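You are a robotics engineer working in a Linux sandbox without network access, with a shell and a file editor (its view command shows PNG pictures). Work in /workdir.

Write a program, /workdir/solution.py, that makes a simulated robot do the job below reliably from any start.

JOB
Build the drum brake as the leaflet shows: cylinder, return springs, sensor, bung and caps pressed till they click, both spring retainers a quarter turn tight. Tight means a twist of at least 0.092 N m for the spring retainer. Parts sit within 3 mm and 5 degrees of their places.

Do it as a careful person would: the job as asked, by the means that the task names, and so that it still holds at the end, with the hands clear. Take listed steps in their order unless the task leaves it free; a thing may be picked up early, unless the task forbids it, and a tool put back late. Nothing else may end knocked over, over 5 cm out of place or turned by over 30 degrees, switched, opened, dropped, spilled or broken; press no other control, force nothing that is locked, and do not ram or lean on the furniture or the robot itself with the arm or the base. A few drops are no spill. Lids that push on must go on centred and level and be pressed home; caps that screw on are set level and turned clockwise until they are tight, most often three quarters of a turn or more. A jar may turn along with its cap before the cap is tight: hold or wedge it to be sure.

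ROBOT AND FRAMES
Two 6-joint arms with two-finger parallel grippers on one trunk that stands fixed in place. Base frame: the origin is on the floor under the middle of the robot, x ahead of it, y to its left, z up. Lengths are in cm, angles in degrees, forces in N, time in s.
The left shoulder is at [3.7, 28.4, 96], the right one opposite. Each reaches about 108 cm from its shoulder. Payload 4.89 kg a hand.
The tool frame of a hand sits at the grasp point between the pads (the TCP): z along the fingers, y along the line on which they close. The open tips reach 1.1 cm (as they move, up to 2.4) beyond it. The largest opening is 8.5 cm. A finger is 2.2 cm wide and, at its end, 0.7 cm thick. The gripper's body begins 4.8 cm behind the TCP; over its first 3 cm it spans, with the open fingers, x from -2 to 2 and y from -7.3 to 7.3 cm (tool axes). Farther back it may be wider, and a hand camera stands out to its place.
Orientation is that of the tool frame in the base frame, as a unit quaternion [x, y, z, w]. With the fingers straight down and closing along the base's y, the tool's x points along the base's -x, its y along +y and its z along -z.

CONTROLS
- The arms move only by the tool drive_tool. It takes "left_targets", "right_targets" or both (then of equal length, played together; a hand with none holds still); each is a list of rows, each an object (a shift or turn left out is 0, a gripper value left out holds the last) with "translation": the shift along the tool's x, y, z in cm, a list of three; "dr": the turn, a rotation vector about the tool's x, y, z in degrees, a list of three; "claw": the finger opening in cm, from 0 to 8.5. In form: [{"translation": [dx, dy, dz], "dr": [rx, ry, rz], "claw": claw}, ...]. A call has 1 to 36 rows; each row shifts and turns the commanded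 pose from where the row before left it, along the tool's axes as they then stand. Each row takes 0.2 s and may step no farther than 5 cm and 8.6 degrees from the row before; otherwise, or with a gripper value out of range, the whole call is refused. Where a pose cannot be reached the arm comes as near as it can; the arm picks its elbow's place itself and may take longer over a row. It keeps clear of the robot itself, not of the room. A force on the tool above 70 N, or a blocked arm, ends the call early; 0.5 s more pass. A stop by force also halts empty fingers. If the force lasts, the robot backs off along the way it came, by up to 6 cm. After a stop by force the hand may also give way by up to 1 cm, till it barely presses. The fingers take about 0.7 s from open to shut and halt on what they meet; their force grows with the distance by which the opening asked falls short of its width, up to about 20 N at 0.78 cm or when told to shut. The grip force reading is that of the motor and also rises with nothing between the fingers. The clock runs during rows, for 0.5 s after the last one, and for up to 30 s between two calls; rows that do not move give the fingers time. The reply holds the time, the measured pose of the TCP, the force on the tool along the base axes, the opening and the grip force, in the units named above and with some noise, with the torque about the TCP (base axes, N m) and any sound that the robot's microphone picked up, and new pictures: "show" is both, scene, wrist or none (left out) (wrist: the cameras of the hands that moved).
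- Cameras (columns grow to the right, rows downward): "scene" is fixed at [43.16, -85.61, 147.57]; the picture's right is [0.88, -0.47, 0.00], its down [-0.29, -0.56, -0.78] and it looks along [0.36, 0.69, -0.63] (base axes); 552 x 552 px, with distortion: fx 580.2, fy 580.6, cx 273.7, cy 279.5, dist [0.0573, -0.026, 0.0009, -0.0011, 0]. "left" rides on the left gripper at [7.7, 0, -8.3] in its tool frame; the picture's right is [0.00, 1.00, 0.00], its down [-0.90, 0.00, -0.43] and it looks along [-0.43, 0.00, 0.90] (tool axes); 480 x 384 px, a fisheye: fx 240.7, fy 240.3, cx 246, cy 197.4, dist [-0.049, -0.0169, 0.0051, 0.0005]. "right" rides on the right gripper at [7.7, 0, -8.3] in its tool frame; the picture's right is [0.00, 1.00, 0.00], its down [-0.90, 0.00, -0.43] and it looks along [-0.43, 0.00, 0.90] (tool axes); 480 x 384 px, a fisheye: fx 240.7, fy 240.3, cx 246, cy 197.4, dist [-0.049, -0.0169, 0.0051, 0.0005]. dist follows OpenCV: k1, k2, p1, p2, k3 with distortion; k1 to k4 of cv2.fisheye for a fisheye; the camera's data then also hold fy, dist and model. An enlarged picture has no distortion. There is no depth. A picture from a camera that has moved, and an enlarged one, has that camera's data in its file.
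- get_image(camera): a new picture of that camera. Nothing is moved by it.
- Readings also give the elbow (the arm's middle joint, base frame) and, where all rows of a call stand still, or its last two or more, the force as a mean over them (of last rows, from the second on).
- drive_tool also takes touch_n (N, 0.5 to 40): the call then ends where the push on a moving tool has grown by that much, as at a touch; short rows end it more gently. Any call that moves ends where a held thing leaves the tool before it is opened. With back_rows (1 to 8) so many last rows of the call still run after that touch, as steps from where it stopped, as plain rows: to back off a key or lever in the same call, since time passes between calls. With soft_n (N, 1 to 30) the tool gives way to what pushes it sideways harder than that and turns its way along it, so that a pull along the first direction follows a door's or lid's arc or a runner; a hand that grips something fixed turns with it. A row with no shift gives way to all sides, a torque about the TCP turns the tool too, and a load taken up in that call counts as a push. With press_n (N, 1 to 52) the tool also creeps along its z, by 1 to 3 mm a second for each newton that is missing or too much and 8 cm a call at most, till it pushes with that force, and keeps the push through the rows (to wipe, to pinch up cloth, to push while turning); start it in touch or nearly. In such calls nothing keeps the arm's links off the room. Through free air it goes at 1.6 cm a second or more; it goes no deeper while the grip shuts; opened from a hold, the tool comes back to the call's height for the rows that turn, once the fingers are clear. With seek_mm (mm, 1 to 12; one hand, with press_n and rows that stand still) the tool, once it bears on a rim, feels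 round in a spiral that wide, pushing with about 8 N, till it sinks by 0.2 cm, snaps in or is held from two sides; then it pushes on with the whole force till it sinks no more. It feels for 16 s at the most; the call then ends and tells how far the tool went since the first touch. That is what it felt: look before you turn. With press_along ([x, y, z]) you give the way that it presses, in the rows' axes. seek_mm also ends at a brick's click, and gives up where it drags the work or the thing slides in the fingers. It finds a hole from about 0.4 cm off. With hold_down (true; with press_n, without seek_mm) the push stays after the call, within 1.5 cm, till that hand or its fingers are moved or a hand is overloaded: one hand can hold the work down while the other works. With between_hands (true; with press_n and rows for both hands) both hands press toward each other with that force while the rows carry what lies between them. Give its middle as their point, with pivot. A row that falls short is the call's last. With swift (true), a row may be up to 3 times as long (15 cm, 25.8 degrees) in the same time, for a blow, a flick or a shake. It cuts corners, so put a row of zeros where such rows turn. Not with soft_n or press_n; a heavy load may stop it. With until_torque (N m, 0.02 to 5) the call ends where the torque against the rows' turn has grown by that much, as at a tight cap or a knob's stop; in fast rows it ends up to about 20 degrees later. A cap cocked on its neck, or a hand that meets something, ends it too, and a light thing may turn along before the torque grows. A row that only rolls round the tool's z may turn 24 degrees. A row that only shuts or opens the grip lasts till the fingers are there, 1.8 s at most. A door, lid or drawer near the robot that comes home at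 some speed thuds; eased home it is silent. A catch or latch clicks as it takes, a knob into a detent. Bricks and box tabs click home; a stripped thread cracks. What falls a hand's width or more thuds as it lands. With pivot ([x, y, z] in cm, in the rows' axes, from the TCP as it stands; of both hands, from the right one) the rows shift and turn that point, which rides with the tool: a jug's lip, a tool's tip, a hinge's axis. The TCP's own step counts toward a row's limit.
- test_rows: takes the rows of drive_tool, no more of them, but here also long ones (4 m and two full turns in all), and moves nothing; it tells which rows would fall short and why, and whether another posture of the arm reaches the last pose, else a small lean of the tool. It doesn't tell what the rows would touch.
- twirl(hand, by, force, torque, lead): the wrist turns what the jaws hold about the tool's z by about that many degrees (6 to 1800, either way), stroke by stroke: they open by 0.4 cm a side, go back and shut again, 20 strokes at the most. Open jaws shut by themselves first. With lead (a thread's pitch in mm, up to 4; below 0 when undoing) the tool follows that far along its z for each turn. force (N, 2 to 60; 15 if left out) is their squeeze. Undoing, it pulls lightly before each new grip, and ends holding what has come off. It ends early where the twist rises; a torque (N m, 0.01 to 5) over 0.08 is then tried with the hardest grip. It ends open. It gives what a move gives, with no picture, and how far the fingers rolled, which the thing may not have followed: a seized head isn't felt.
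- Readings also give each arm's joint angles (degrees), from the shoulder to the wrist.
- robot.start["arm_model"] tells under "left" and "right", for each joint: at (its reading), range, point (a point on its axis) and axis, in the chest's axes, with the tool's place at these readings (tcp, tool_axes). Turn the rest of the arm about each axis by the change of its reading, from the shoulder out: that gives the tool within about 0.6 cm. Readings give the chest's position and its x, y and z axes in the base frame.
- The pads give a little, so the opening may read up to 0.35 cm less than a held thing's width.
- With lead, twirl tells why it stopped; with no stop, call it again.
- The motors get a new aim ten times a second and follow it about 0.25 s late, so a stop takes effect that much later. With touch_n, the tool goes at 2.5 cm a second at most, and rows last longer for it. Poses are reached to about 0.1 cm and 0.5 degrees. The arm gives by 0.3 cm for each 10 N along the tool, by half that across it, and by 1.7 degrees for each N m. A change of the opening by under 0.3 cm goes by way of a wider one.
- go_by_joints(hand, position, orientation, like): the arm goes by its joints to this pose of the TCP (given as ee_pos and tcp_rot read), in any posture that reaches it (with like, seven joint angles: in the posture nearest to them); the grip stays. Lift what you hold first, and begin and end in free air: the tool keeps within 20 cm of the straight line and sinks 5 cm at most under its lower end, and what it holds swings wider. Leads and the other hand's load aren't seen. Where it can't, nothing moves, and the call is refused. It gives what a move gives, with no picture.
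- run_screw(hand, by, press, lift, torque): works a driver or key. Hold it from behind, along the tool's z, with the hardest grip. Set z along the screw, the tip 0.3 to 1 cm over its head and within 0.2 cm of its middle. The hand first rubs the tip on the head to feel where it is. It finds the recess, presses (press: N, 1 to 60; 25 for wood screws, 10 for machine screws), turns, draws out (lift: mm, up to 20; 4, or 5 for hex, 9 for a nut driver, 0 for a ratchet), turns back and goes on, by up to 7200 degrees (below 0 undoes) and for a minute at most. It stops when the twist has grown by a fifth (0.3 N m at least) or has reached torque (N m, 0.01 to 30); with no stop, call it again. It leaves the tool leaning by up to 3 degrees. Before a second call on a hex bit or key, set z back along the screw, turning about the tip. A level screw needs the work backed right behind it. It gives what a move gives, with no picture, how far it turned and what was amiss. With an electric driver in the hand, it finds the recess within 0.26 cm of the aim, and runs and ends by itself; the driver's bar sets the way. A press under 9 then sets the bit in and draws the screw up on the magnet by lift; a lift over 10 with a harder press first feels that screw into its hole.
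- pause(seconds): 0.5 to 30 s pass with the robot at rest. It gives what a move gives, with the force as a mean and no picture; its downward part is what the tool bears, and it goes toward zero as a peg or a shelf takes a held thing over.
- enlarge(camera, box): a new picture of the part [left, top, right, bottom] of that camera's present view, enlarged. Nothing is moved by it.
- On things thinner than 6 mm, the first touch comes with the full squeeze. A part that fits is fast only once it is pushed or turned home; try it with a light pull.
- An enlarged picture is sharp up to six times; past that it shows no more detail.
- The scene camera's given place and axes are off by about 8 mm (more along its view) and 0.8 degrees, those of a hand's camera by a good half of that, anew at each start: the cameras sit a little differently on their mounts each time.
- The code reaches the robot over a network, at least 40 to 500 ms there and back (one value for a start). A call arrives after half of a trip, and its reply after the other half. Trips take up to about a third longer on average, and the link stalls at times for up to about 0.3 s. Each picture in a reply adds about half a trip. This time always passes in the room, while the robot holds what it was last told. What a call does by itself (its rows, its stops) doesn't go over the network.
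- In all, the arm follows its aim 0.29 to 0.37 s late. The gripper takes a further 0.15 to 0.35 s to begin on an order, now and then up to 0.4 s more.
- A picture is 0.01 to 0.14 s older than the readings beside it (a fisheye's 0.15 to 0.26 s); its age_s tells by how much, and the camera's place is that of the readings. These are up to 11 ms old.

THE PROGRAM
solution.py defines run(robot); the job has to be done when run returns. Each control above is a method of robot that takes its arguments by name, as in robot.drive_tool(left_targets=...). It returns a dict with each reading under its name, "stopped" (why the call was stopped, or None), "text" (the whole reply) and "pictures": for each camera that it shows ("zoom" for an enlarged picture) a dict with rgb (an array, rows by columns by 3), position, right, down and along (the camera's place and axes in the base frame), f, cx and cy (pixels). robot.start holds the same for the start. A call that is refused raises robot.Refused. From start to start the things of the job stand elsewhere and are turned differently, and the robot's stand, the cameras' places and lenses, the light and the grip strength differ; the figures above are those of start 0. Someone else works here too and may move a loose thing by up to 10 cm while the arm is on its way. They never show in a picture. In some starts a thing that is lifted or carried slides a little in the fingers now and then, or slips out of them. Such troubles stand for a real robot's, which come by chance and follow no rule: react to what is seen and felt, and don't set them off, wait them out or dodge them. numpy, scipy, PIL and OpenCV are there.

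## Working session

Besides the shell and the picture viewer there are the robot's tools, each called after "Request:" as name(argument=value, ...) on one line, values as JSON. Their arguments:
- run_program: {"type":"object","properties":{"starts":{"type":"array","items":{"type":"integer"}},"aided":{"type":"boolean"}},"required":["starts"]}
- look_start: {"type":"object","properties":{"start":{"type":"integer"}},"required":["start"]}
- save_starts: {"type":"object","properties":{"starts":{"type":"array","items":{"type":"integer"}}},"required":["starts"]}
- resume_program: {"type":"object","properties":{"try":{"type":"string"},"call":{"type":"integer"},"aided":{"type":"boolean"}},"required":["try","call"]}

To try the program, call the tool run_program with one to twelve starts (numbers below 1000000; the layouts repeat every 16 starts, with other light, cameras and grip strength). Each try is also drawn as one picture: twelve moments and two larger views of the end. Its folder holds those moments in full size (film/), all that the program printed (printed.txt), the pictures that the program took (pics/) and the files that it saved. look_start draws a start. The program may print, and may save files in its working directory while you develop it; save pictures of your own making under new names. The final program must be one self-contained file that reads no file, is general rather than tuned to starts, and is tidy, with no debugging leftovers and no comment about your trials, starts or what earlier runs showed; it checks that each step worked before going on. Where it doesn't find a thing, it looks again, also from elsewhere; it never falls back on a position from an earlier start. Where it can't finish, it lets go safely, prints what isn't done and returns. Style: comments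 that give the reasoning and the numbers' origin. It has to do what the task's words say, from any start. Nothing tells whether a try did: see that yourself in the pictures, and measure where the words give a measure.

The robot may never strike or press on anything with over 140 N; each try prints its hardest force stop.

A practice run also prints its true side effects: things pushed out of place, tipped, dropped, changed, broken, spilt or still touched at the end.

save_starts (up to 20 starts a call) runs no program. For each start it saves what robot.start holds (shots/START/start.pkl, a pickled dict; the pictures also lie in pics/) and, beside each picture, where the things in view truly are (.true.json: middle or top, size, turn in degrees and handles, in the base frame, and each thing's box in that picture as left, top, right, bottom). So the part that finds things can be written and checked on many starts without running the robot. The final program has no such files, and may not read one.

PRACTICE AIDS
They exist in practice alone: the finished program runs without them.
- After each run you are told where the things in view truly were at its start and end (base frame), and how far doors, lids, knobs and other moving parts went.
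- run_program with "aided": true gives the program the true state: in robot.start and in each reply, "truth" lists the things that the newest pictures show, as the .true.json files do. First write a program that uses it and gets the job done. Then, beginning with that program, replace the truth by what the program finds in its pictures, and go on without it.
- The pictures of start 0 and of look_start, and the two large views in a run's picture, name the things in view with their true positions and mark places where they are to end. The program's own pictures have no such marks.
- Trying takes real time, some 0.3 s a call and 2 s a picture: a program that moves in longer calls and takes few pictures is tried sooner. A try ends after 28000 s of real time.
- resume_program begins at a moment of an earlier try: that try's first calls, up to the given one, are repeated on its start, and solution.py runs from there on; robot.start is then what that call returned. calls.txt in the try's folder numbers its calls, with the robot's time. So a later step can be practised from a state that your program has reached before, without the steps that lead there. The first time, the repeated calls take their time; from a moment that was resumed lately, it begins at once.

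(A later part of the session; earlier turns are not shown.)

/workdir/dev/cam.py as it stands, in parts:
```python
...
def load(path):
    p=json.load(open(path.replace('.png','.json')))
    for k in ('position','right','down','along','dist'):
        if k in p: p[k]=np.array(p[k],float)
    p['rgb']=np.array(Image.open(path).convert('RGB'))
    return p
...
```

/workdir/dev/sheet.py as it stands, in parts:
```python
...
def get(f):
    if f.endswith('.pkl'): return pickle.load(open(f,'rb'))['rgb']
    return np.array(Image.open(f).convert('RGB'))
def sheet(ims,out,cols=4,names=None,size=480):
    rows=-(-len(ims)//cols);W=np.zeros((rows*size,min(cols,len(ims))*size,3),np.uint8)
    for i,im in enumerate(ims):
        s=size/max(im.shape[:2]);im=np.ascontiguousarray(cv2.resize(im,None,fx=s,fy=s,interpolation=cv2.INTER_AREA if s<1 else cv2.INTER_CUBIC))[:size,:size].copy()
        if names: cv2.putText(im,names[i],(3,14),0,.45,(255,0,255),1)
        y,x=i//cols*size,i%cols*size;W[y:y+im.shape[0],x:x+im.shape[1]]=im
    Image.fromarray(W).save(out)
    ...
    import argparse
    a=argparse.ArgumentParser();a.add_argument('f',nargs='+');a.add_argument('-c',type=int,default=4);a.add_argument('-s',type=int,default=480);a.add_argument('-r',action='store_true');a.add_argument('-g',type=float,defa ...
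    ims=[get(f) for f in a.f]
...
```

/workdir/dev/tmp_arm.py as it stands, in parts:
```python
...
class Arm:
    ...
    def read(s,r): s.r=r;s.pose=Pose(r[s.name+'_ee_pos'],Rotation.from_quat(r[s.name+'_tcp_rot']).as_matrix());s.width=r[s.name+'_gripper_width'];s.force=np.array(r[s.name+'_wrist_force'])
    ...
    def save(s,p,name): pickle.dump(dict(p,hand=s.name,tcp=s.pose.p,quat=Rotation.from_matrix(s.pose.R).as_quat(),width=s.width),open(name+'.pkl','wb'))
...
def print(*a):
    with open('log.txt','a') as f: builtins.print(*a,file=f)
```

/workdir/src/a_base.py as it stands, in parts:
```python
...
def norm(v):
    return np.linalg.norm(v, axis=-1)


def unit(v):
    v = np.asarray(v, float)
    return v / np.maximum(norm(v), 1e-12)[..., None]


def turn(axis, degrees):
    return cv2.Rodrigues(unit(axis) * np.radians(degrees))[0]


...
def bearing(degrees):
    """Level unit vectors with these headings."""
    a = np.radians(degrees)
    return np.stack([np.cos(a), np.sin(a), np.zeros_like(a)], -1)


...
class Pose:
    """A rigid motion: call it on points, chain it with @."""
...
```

```bash
cd /workdir; cat runs/010_start0/log.txt; cat > dev/dv.py <<'EOF'
import glob,pickle,json,sys,os,time
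for _f in sorted(glob.glob('/workdir/src/*.py')): exec(compile(open(_f).read(),_f,'exec'))
from PIL import Image
from sheet import sheet
np.set_printoptions(precision=3,suppress=True,linewidth=170,legacy='1.25')
CAL=pickle.load(open('/workdir/dev/cal.pkl','rb'))
if 'View' not in globals():
  class View:
    def __init__(s,pic,eye): s.rgb=pic['rgb'];s.eye=eye;s.f=np.array([pic['f'],pic.get('fy',pic['f'])]);s.c=np.array([pic['cx'],pic['cy']])
    def project(s,P):
        c=s.eye.inv(P);return c[...,:2]/c[...,2:]*s.f+s.c
def lv(f,s=0):
    p=pickle.load(open(f if f[0]=='/' else '/workdir/runs/'+f+'.pkl','rb'));m,Q=CAL[s][p['hand']]
    T=Pose(p['tcp'],Rotation.from_quat(p['quat']).as_matrix())
    v=View(p,T@Pose(m,Q.as_matrix()));v.tool=T;v.width=p.get('width',8.5);return v
def grid(v,o,ex,ey,xr,yr,s,step=1,gam=.7):
    """ex to the right, ey up"""
    xs=np.arange(xr[0],xr[1],1/s);ys=np.arange(yr[1],yr[0],-1/s);u,w=np.meshgrid(xs,ys)
    m=v.project(np.array(o)+u[...,None]*np.array(ex)+w[...,None]*np.array(ey)).astype('f4')
    im=cv2.remap(v.rgb,m,None,cv2.INTER_CUBIC);im=(255*(im/255.)**gam).astype('u1');ov=im.copy()
    for a in np.arange(np.ceil(xr[0]/step)*step,xr[1],step): x=int(round((a-xr[0])*s));cv2.line(ov,(x,0),(x,9999),(0,255,255));cv2.putText(im,f'{a:g}',(x+1,10),0,.35,(255,0,0))
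    for a in np.arange(np.ceil(yr[0]/step)*step,yr[1],step): y=int(round((yr[1]-a)*s));cv2.line(ov,(0,y),(9999,y),(0,255,255));cv2.putText(im,f'{a:g}',(0,y-1),0,.35,(255,0,0))
    return cv2.addWeighted(im,.75,ov,.25,0)
def pack(ims,W=1600,out='/workdir/pics/s.png'):
    x=y=h=0;pos=[]
    for im in ims:
        if x+im.shape[1]>W and x: x=0;y+=h+3;h=0
        pos.append((x,y));x+=im.shape[1]+3;h=max(h,im.shape[0])
    C=np.zeros((y+h,max(p[0]+i.shape[1] for p,i in zip(pos,ims)),3),'u1')
    for (x,y),im in zip(pos,ims): C[y:y+im.shape[0],x:x+im.shape[1]]=im
    Image.fromarray(C).save(out)
EOF
cd dev; python3 - <<'EOF'
from dv import *
T=lambda yaw:Pose([66,-12,100],turn(Z,yaw)@turn(Y,180))
L={}
for l in open('../runs/010_start0/log.txt'):
    t=l.split()
    if t and t[0] in('-50','40','130'):
        a=json.loads('['+l[l.index('['):].replace('] [','],[')+']');L[t[0]+'_'+t[1]]=Pose(a[0],Rotation.from_quat(a[1]).as_matrix())
ims=[]
for n,k,ex,o,xr,yr,s in(('G','40_2',X,0*X,(-11,12),(-4,20),24),('G','130_2',Y,0*X,(-8,8),(-4,20),24),('f','130_2',Y,1.1*X,(-3.5,3.5),(-3,3.5),60),('g','130_8.5',Y,1.1*X,(-8,8),(-3,9),32),('g','130_4',Y,1.1*X,(-8,8),(-3,9),32),('g','130_0',Y,1.1*X,(-7,7),(-3,9),32)):
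    P=L[k];ims.append(grid(lv(f'010_start0/{n}{k}'),P(o),P.R@ex,-P.R@Z,xr,yr,s,gam=.5))
pack(ims)
EOF
```

```text
[ 75.07 -29.83  89.79]
3.2 [ 75.07 -29.84  89.84]
4.4 [ 75.06 -29.84  89.83]
5.5 [ 75.07 -29.84  89.84]
6.7 [ 75.06 -29.84  89.83]
7.9 [ 75.06 -29.84  89.83]
dict_keys(['stopped', 'text', '1.23 times; it has an f, cx and cy of its own', 'truth', 'pictures'])
[[ 0.03  0.04  0.   -0.01 -0.12 -0.12 -0.12 -0.2  -0.2  -0.23 -0.23 -0.23 -0.2  -0.18 -0.18 -0.18 -0.11 -0.11 -0.11 -0.11 -0.11  0.    0.03  0.03]
 [ 0.08  0.08 -0.01 -0.02  0.04  0.04  0.04  0.1   0.09  0.    0.    0.    0.04  0.09  0.08  0.08  0.03  0.04  0.04  0.04  0.04 -0.02  0.07  0.05]
 [-0.05 -0.06 -0.04 -0.04  0.05  0.04  0.05  0.08  0.07  0.05  0.05  0.05  0.06  0.05  0.05  0.05  0.04  0.04  0.04  0.04  0.04  0.07  0.04  0.05]]
[[ 0.03  0.03  0.03  0.03 -0.01 -0.01  0.02  0.03  0.04  0.03  0.03 -0.05 -0.05 -0.03 -0.03 -0.06 -0.07 -0.02 -0.01 -0.01 -0.04 -0.02 -0.03 -0.03]
 [ 0.05  0.05  0.05  0.05  0.15  0.14  0.22  0.21  0.21  0.22  0.23  0.29  0.29  0.16  0.18  0.11  0.1   0.18  0.18  0.18  0.12  0.02  0.04  0.04]
 [ 0.05  0.05  0.05  0.05  0.06  0.05  0.05  0.13  0.13  0.03  0.04  0.07  0.06  0.04  0.05  0.07  0.06  0.06  0.06  0.06 -0.02 -0.02 -0.01 -0.01]]
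[[-0.03 -0.02 -0.03 -0.03 -0.02 -0.02 -0.02 -0.02 -0.02 -0.02 -0.02 -0.02 -0.02 -0.02 -0.02 -0.02 -0.01 -0.01 -0.01 -0.01 -0.01 -0.01 -0.01 -0.03]
 [ 0.04  0.04  0.04  0.04  0.03  0.03  0.04  0.04  0.03  0.04  0.05  0.04  0.05  0.05  0.04  0.04  0.03  0.03  0.04  0.03  0.04  0.04  0.04  0.04]
 [-0.01 -0.01 -0.01 -0.01 -0.09 -0.09 -0.09 -0.09 -0.09 -0.19 -0.19 -0.19 -0.19 -0.19 -0.19 -0.19 -0.11 -0.11 -0.1  -0.1  -0.1  -0.11 -0.11  0.02]]
[(6, 6.07, 0.0, 85.8), (5, 5.02, 0.1, 87.2), (4, 4.03, 0.1, 88.7), (3.5, 3.51, 0.0, 90.8), (3.3, 3.36, 0.1, 92.6), (3, 3.02, 0.2, 94.3), (2, 1.93, 0.0, 95.8), (1, 0.91, 0.0, 97.2), (0, 0.01, 15.4, 98.7), (2, 2.01, 0.1, 100.3), (4, 4.01, 0.0, 102.0)]
-50 2 2.01 [66.09, -11.98, 100.01] [0.423, 0.906, -0.001, -0.002]
40 2 2.01 [65.94, -12.04, 100.02] [-0.343, 0.939, -0.001, 0.0]
130 8.5 8.52 [65.98, -11.96, 100.01] [0.907, -0.422, 0.002, -0.002]
130 6 5.99 [65.98, -11.96, 100.01] [0.907, -0.422, 0.002, -0.002]
130 4 4.04 [65.98, -11.96, 100.01] [0.907, -0.422, 0.002, -0.002]
130 2 2.01 [65.98, -11.97, 100.01] [0.907, -0.422, 0.002, -0.002]
130 0 0.0 [65.98, -11.97, 100.01] [0.907, -0.422, 0.002, -0.002]
```

View /workdir/pics/s.png

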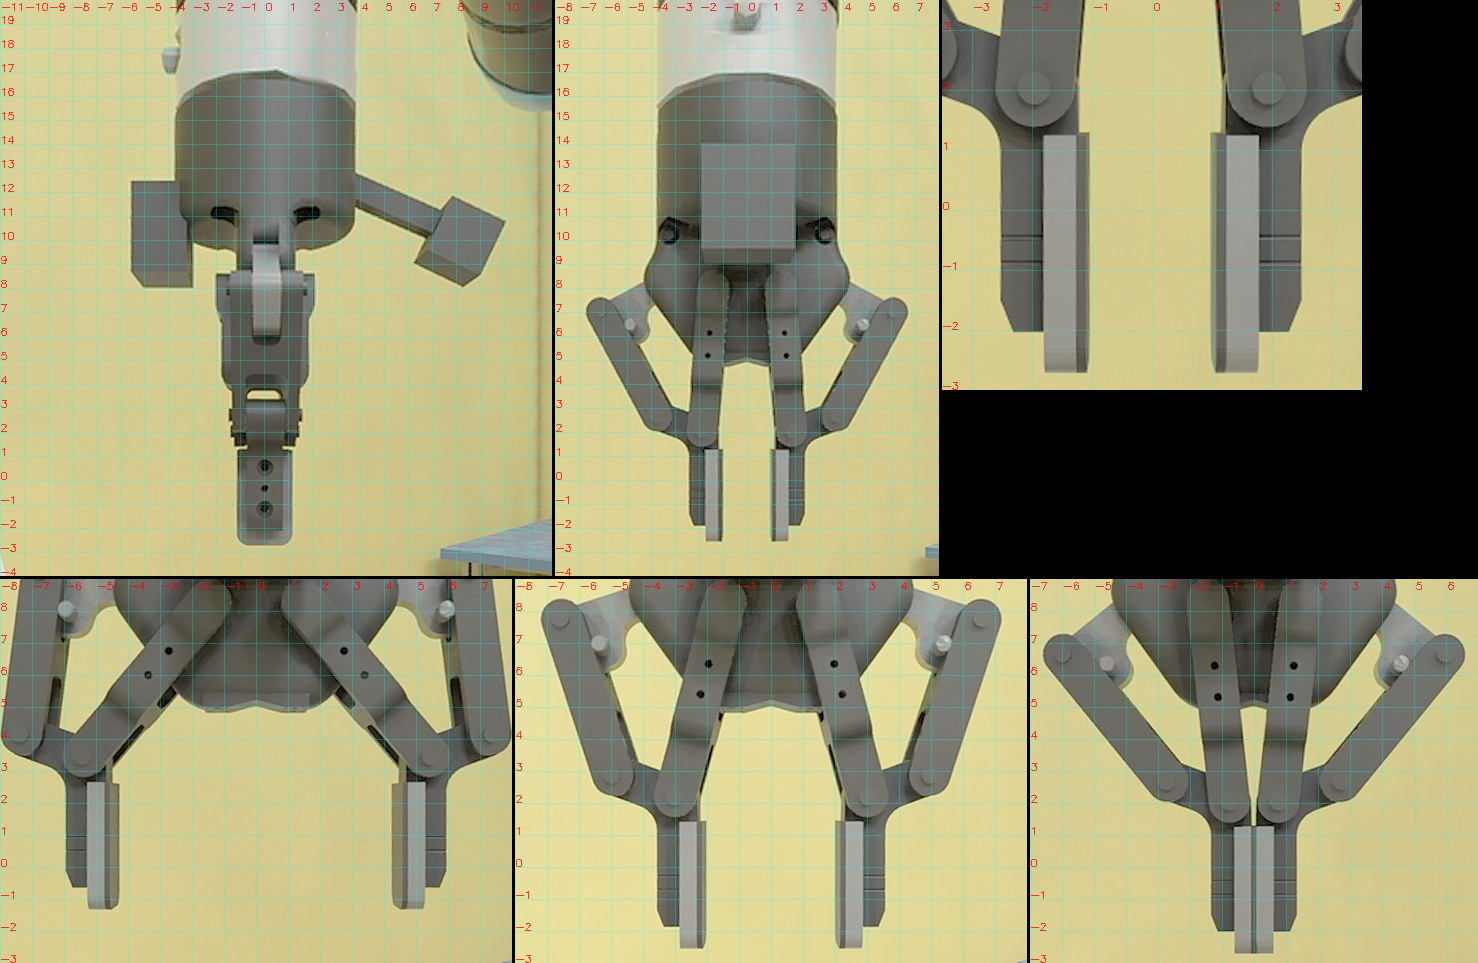

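```bash
cd /workdir/dev; cat >> dv.py <<'EOF'
def sdir(s): return glob.glob(f'/workdir/runs/00[89]_start{s}')[0]
def mosaic0(s,res=8):
    hub=CAL[s]['hub'];xs=np.arange(38,-28,-1/res);ys=np.arange(62,-64,-1/res)
    G=np.stack(np.meshgrid(xs+hub[0],ys+hub[1],[75.],indexing='ij'),-1)[:,:,0];best=np.full(G.shape[:2],1e9);out=np.zeros(G.shape,'u1')
    for f in sorted(glob.glob(sdir(s)+'/tile*.pkl')):
        v=lv(f,s);m=v.project(G).astype('f4');c=norm((G-v.eye.p)[...,:2])+.001*np.abs(m-240).max(-1);c[np.abs(m-239.5).max(-1)>238]=1e9
        k=c<best;out[k]=cv2.remap(v.rgb,m,None,cv2.INTER_LINEAR)[k];best[k]=c[k]
    return out
EOF
python3 - <<'EOF'
from dv import *
pack([mosaic0(s,7.5) for s in (4,7,8,13)],2000)
EOF
```

```text
(no output)
```

View /workdir/pics/s.png

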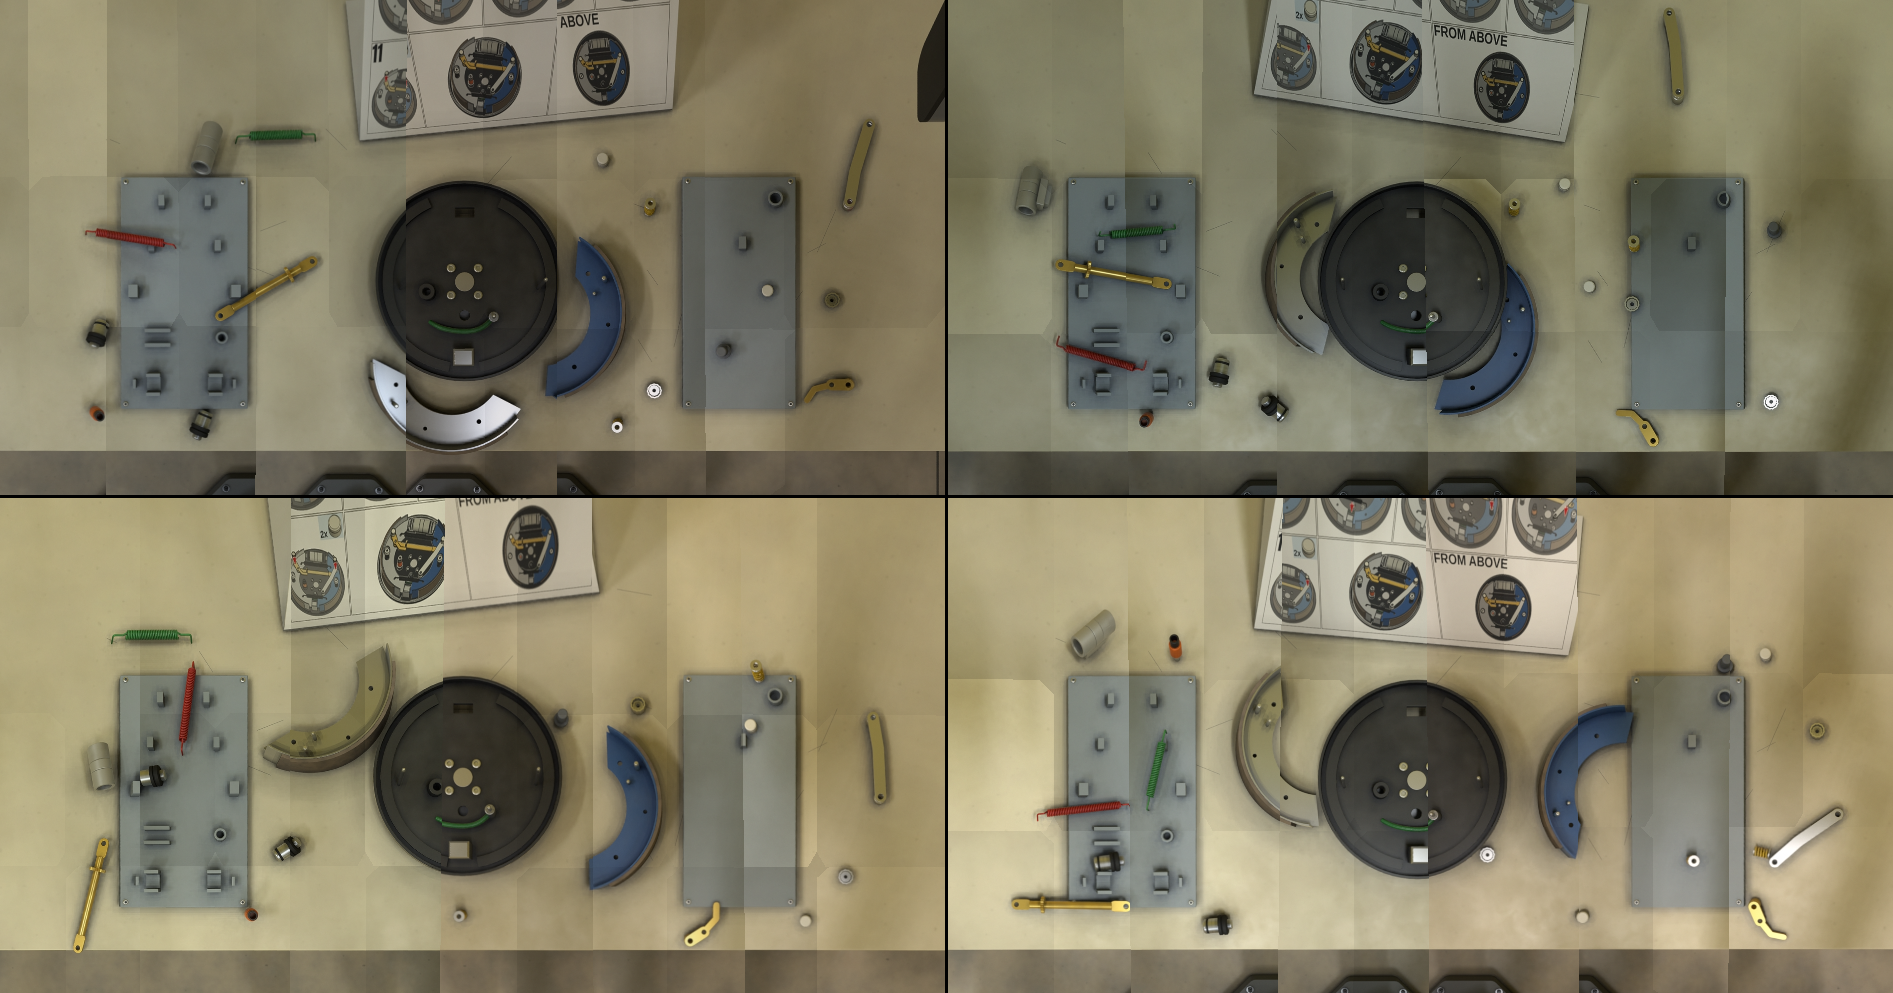

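```bash
cd /workdir/dev
python3 - <<'EOF'
from dv import *
ims=[]
def side(n,C,xr,yr,s,ex=None,step=.5):
    v=lv('006_start0/'+n);d=np.array(C)-v.eye.p
    if ex is None: ex=unit(np.cross(d,Z))
    ims.append(grid(v,C,ex,Z,xr,yr,s,step))
def top(n,C,xr,yr,s,a=0,step=.5):
    v=lv('006_start0/'+n);ims.append(grid(v,C,bearing(a),bearing(a+90),xr,yr,s,step))
def at(n,u,v_,z):
    v=lv('006_start0/'+n);uv=479.5-np.array([u,v_])*480/440;d=v.eye.R@np.r_[(uv-v.c)/v.f,1];P=v.eye.p+d*(z-v.eye.p[2])/d[2];print(n,P);return P
S=at('sensor0',88,311,78.1)*[1,1,0]+74*Z;side('sensor1',S,(-1.1,1.1),(-.4,4.6),100)
B=at('bung0',343,391,77.3)*[1,1,0]+75*Z;side('bung1',B,(-1.2,1.2),(-.4,2.8),120)
side('ret1',at('ret0',208,186,74.5)-.5*Z,(-1.2,1.2),(-.5,1.4),120)
side('hold1',at('hold0',215,170,76.2)-2.2*Z,(-1.1,1.1),(-.5,2.6),120)
side('cap1',at('cap0',213,174,75)-Z,(-1.1,1.1),(-.5,1.5),120)
top('ret0',at('ret0',208,186,74.9),(-1.2,1.2),(-1.2,1.2),120)
top('hold0',at('hold0',215,170,76.2),(-1,1),(-1,1),120)
top('piston0',[61.2,45,75.2],(-2.3,2.3),(-1.6,1.6),110,-76)
side('cyl1',[101.3,30,74],(-3,3),(-.5,4.5),80,bearing(-99))
side('cyl2',np.array([101.3,30,74])+2.6*bearing(-99),(-1.7,1.7),(-.5,4.5),80,bearing(-9))
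top('red0',[83.6,36.2,75.5],(-6.6,6.6),(-1.3,1.3),110,84)
top('strut0',[79.5,36.5,76.9],(-8.2,8.2),(-1.2,1.2),95,-90)
side('strut1',[79.5,36.5,76.7],(-8.2,8.2),(-1.8,1.2),95,bearing(-90))
pack(ims)
EOF
```

```text
sensor0 [65.723 14.175 78.1  ]
bung0 [ 67.287 -39.889  77.3  ]
ret0 [ 73.587 -50.827  74.5  ]
hold0 [ 85.736 -58.188  76.2  ]
cap0 [ 87.844 -51.736  75.   ]
ret0 [ 73.582 -50.826  74.9  ]
hold0 [ 85.736 -58.188  76.2  ]
```

View /workdir/pics/s.png

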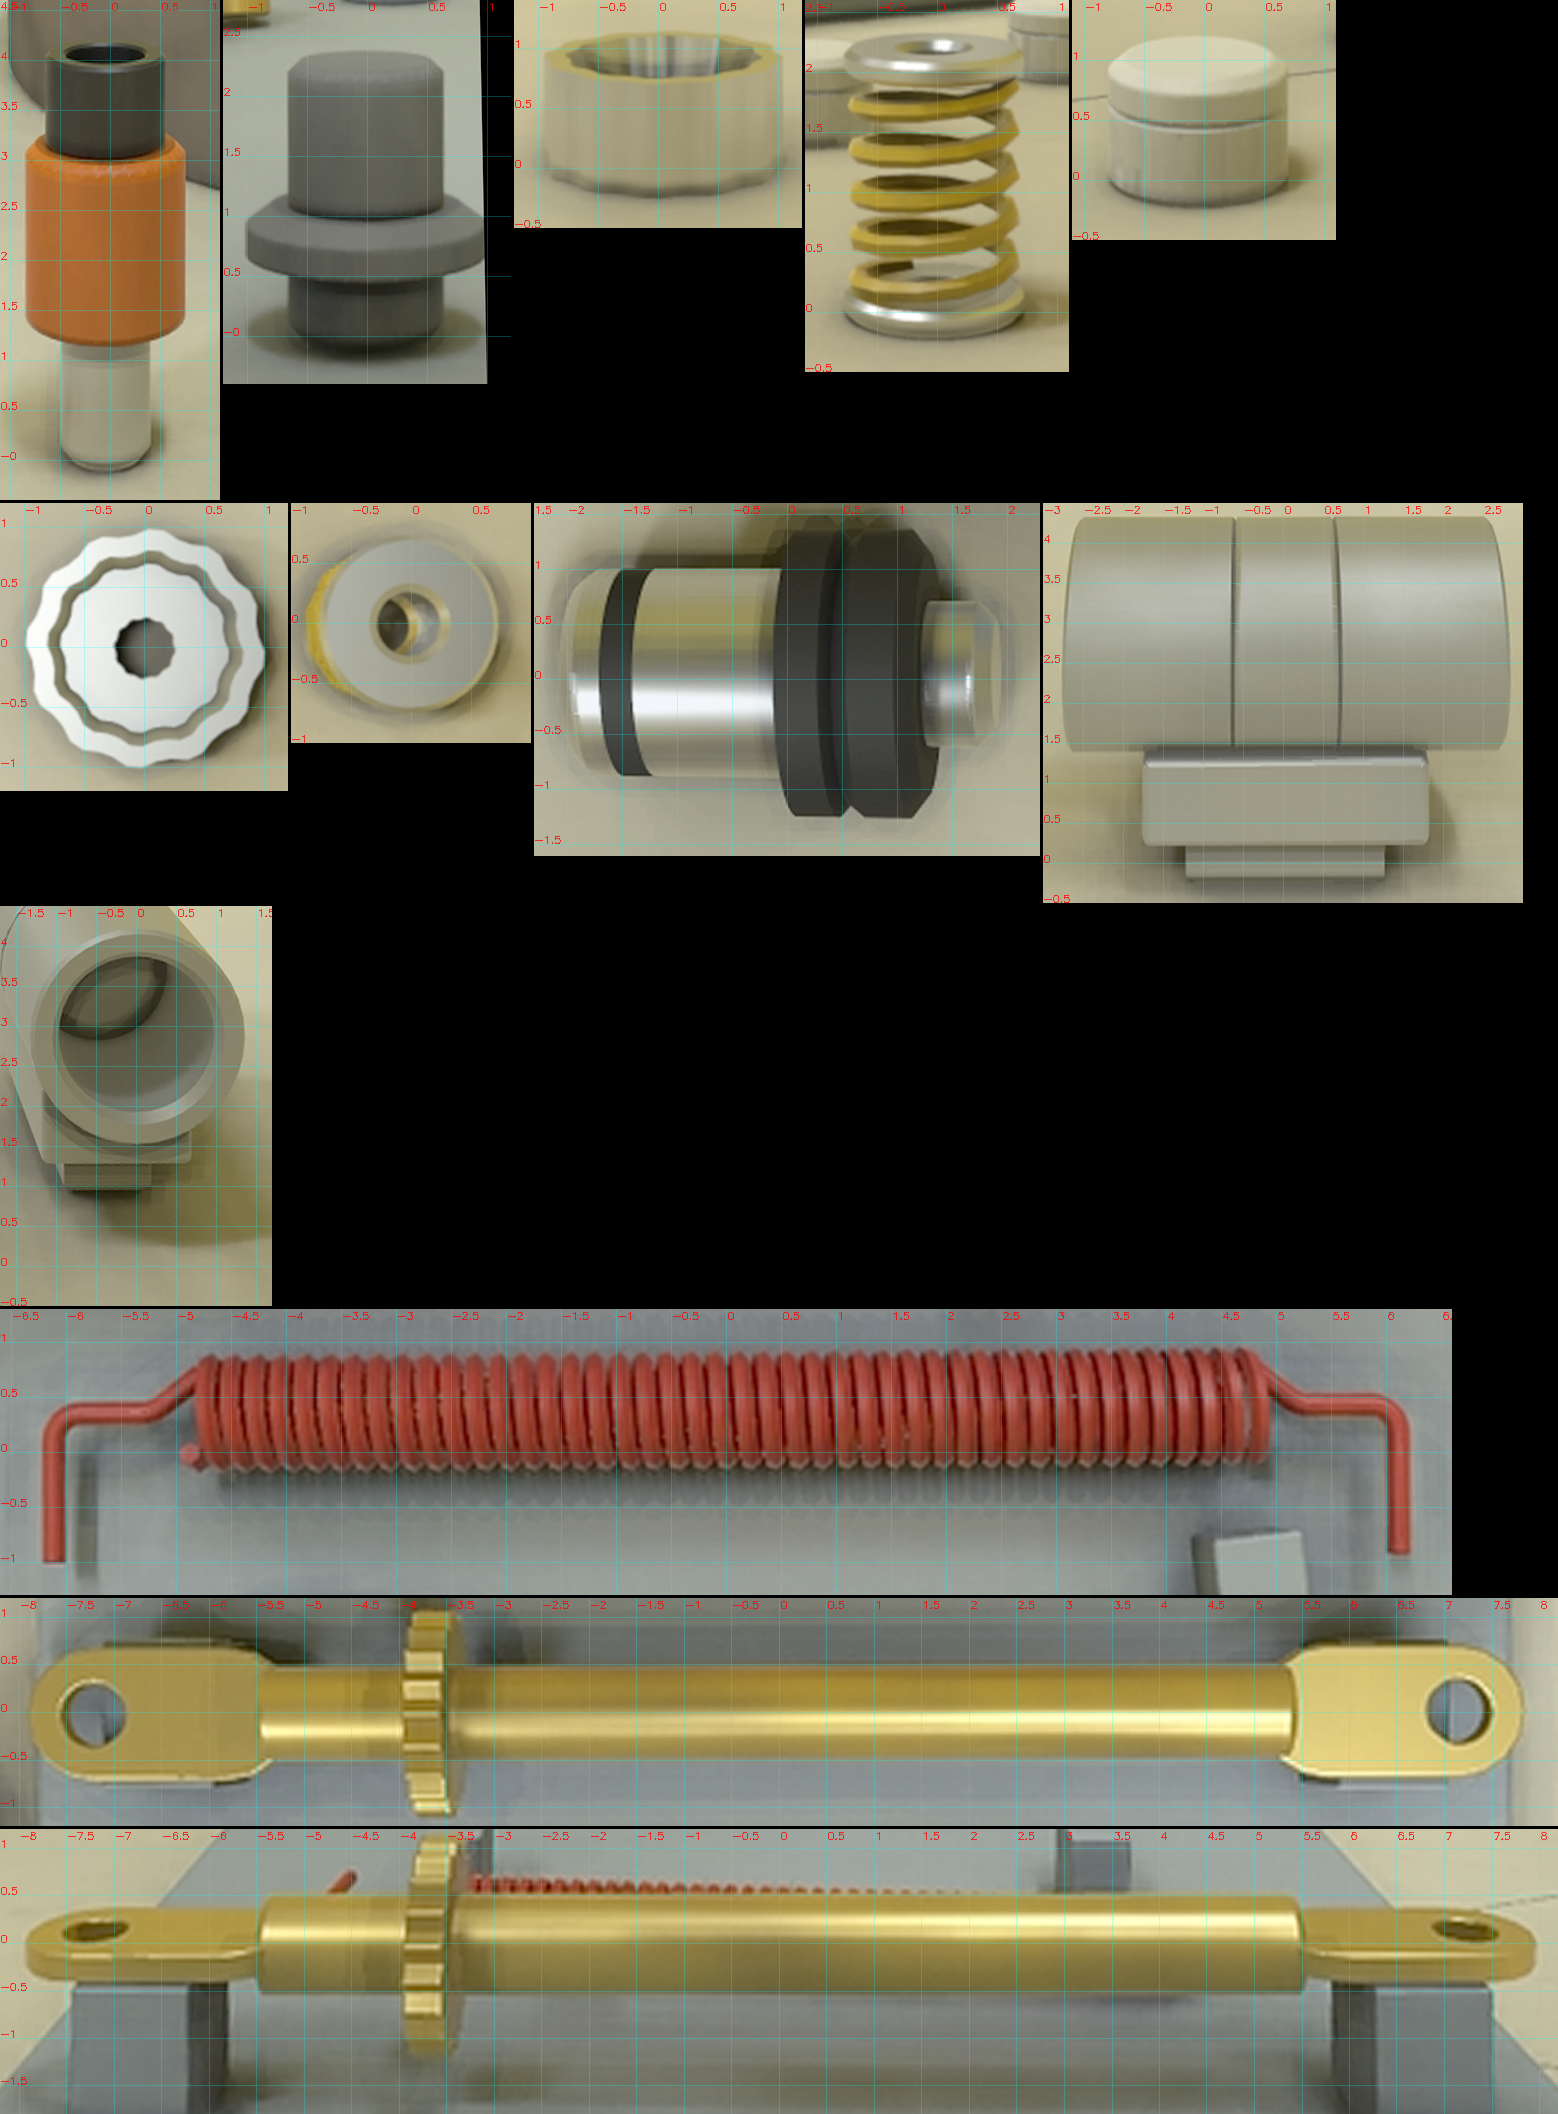

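```bash
cd /workdir/dev; python3 - <<'EOF'
from dv import *
ims=[]
O=np.array([80.5,-1,0])
ims.append(grid(lv('005_start0/plate3'),O+77.15*Z,X,Y,(-13,13),(-13,13),32,1,.6))
c=np.array([73.5,-14.8,76.05]);ims.append(grid(lv('006_start0/blue0'),c,bearing(-130),bearing(-40),(-6,6),(-11,11),38,1))
c=np.array([103.8,-40.3,75.2]);ims.append(grid(lv('006_start0/lever0'),c,bearing(40),bearing(130),(-3.6,3.6),(-6,6),55,1))
c=np.array([89.6,-36.8,75.9]);ims.append(grid(lv('006_start0/pawl0'),c,bearing(86),bearing(176),(-3.5,3.5),(-3,3),70,.5))
ims.append(grid(lv('006_start0/lever1'),[103.8,-40.3,74],bearing(102),Z,(-6.5,6.5),(-.5,2),70,.5))
pack(ims,1720)
# trays: median over layouts
out=[]
for z,(y0,y1) in((76.,(27,47)),(76.,(-46,-27))):
    A=[]
    for s in (0,2,4,5,6,8,9,10,12):
        hub=CAL[s]['hub'];A.append(mosaic0(s,8))
    break
A=np.median([a/np.median(a)*130 for a in A],0).clip(0,255).astype('u1');np.save('med.npy',A)
EOF
```

```text
(no output)
```

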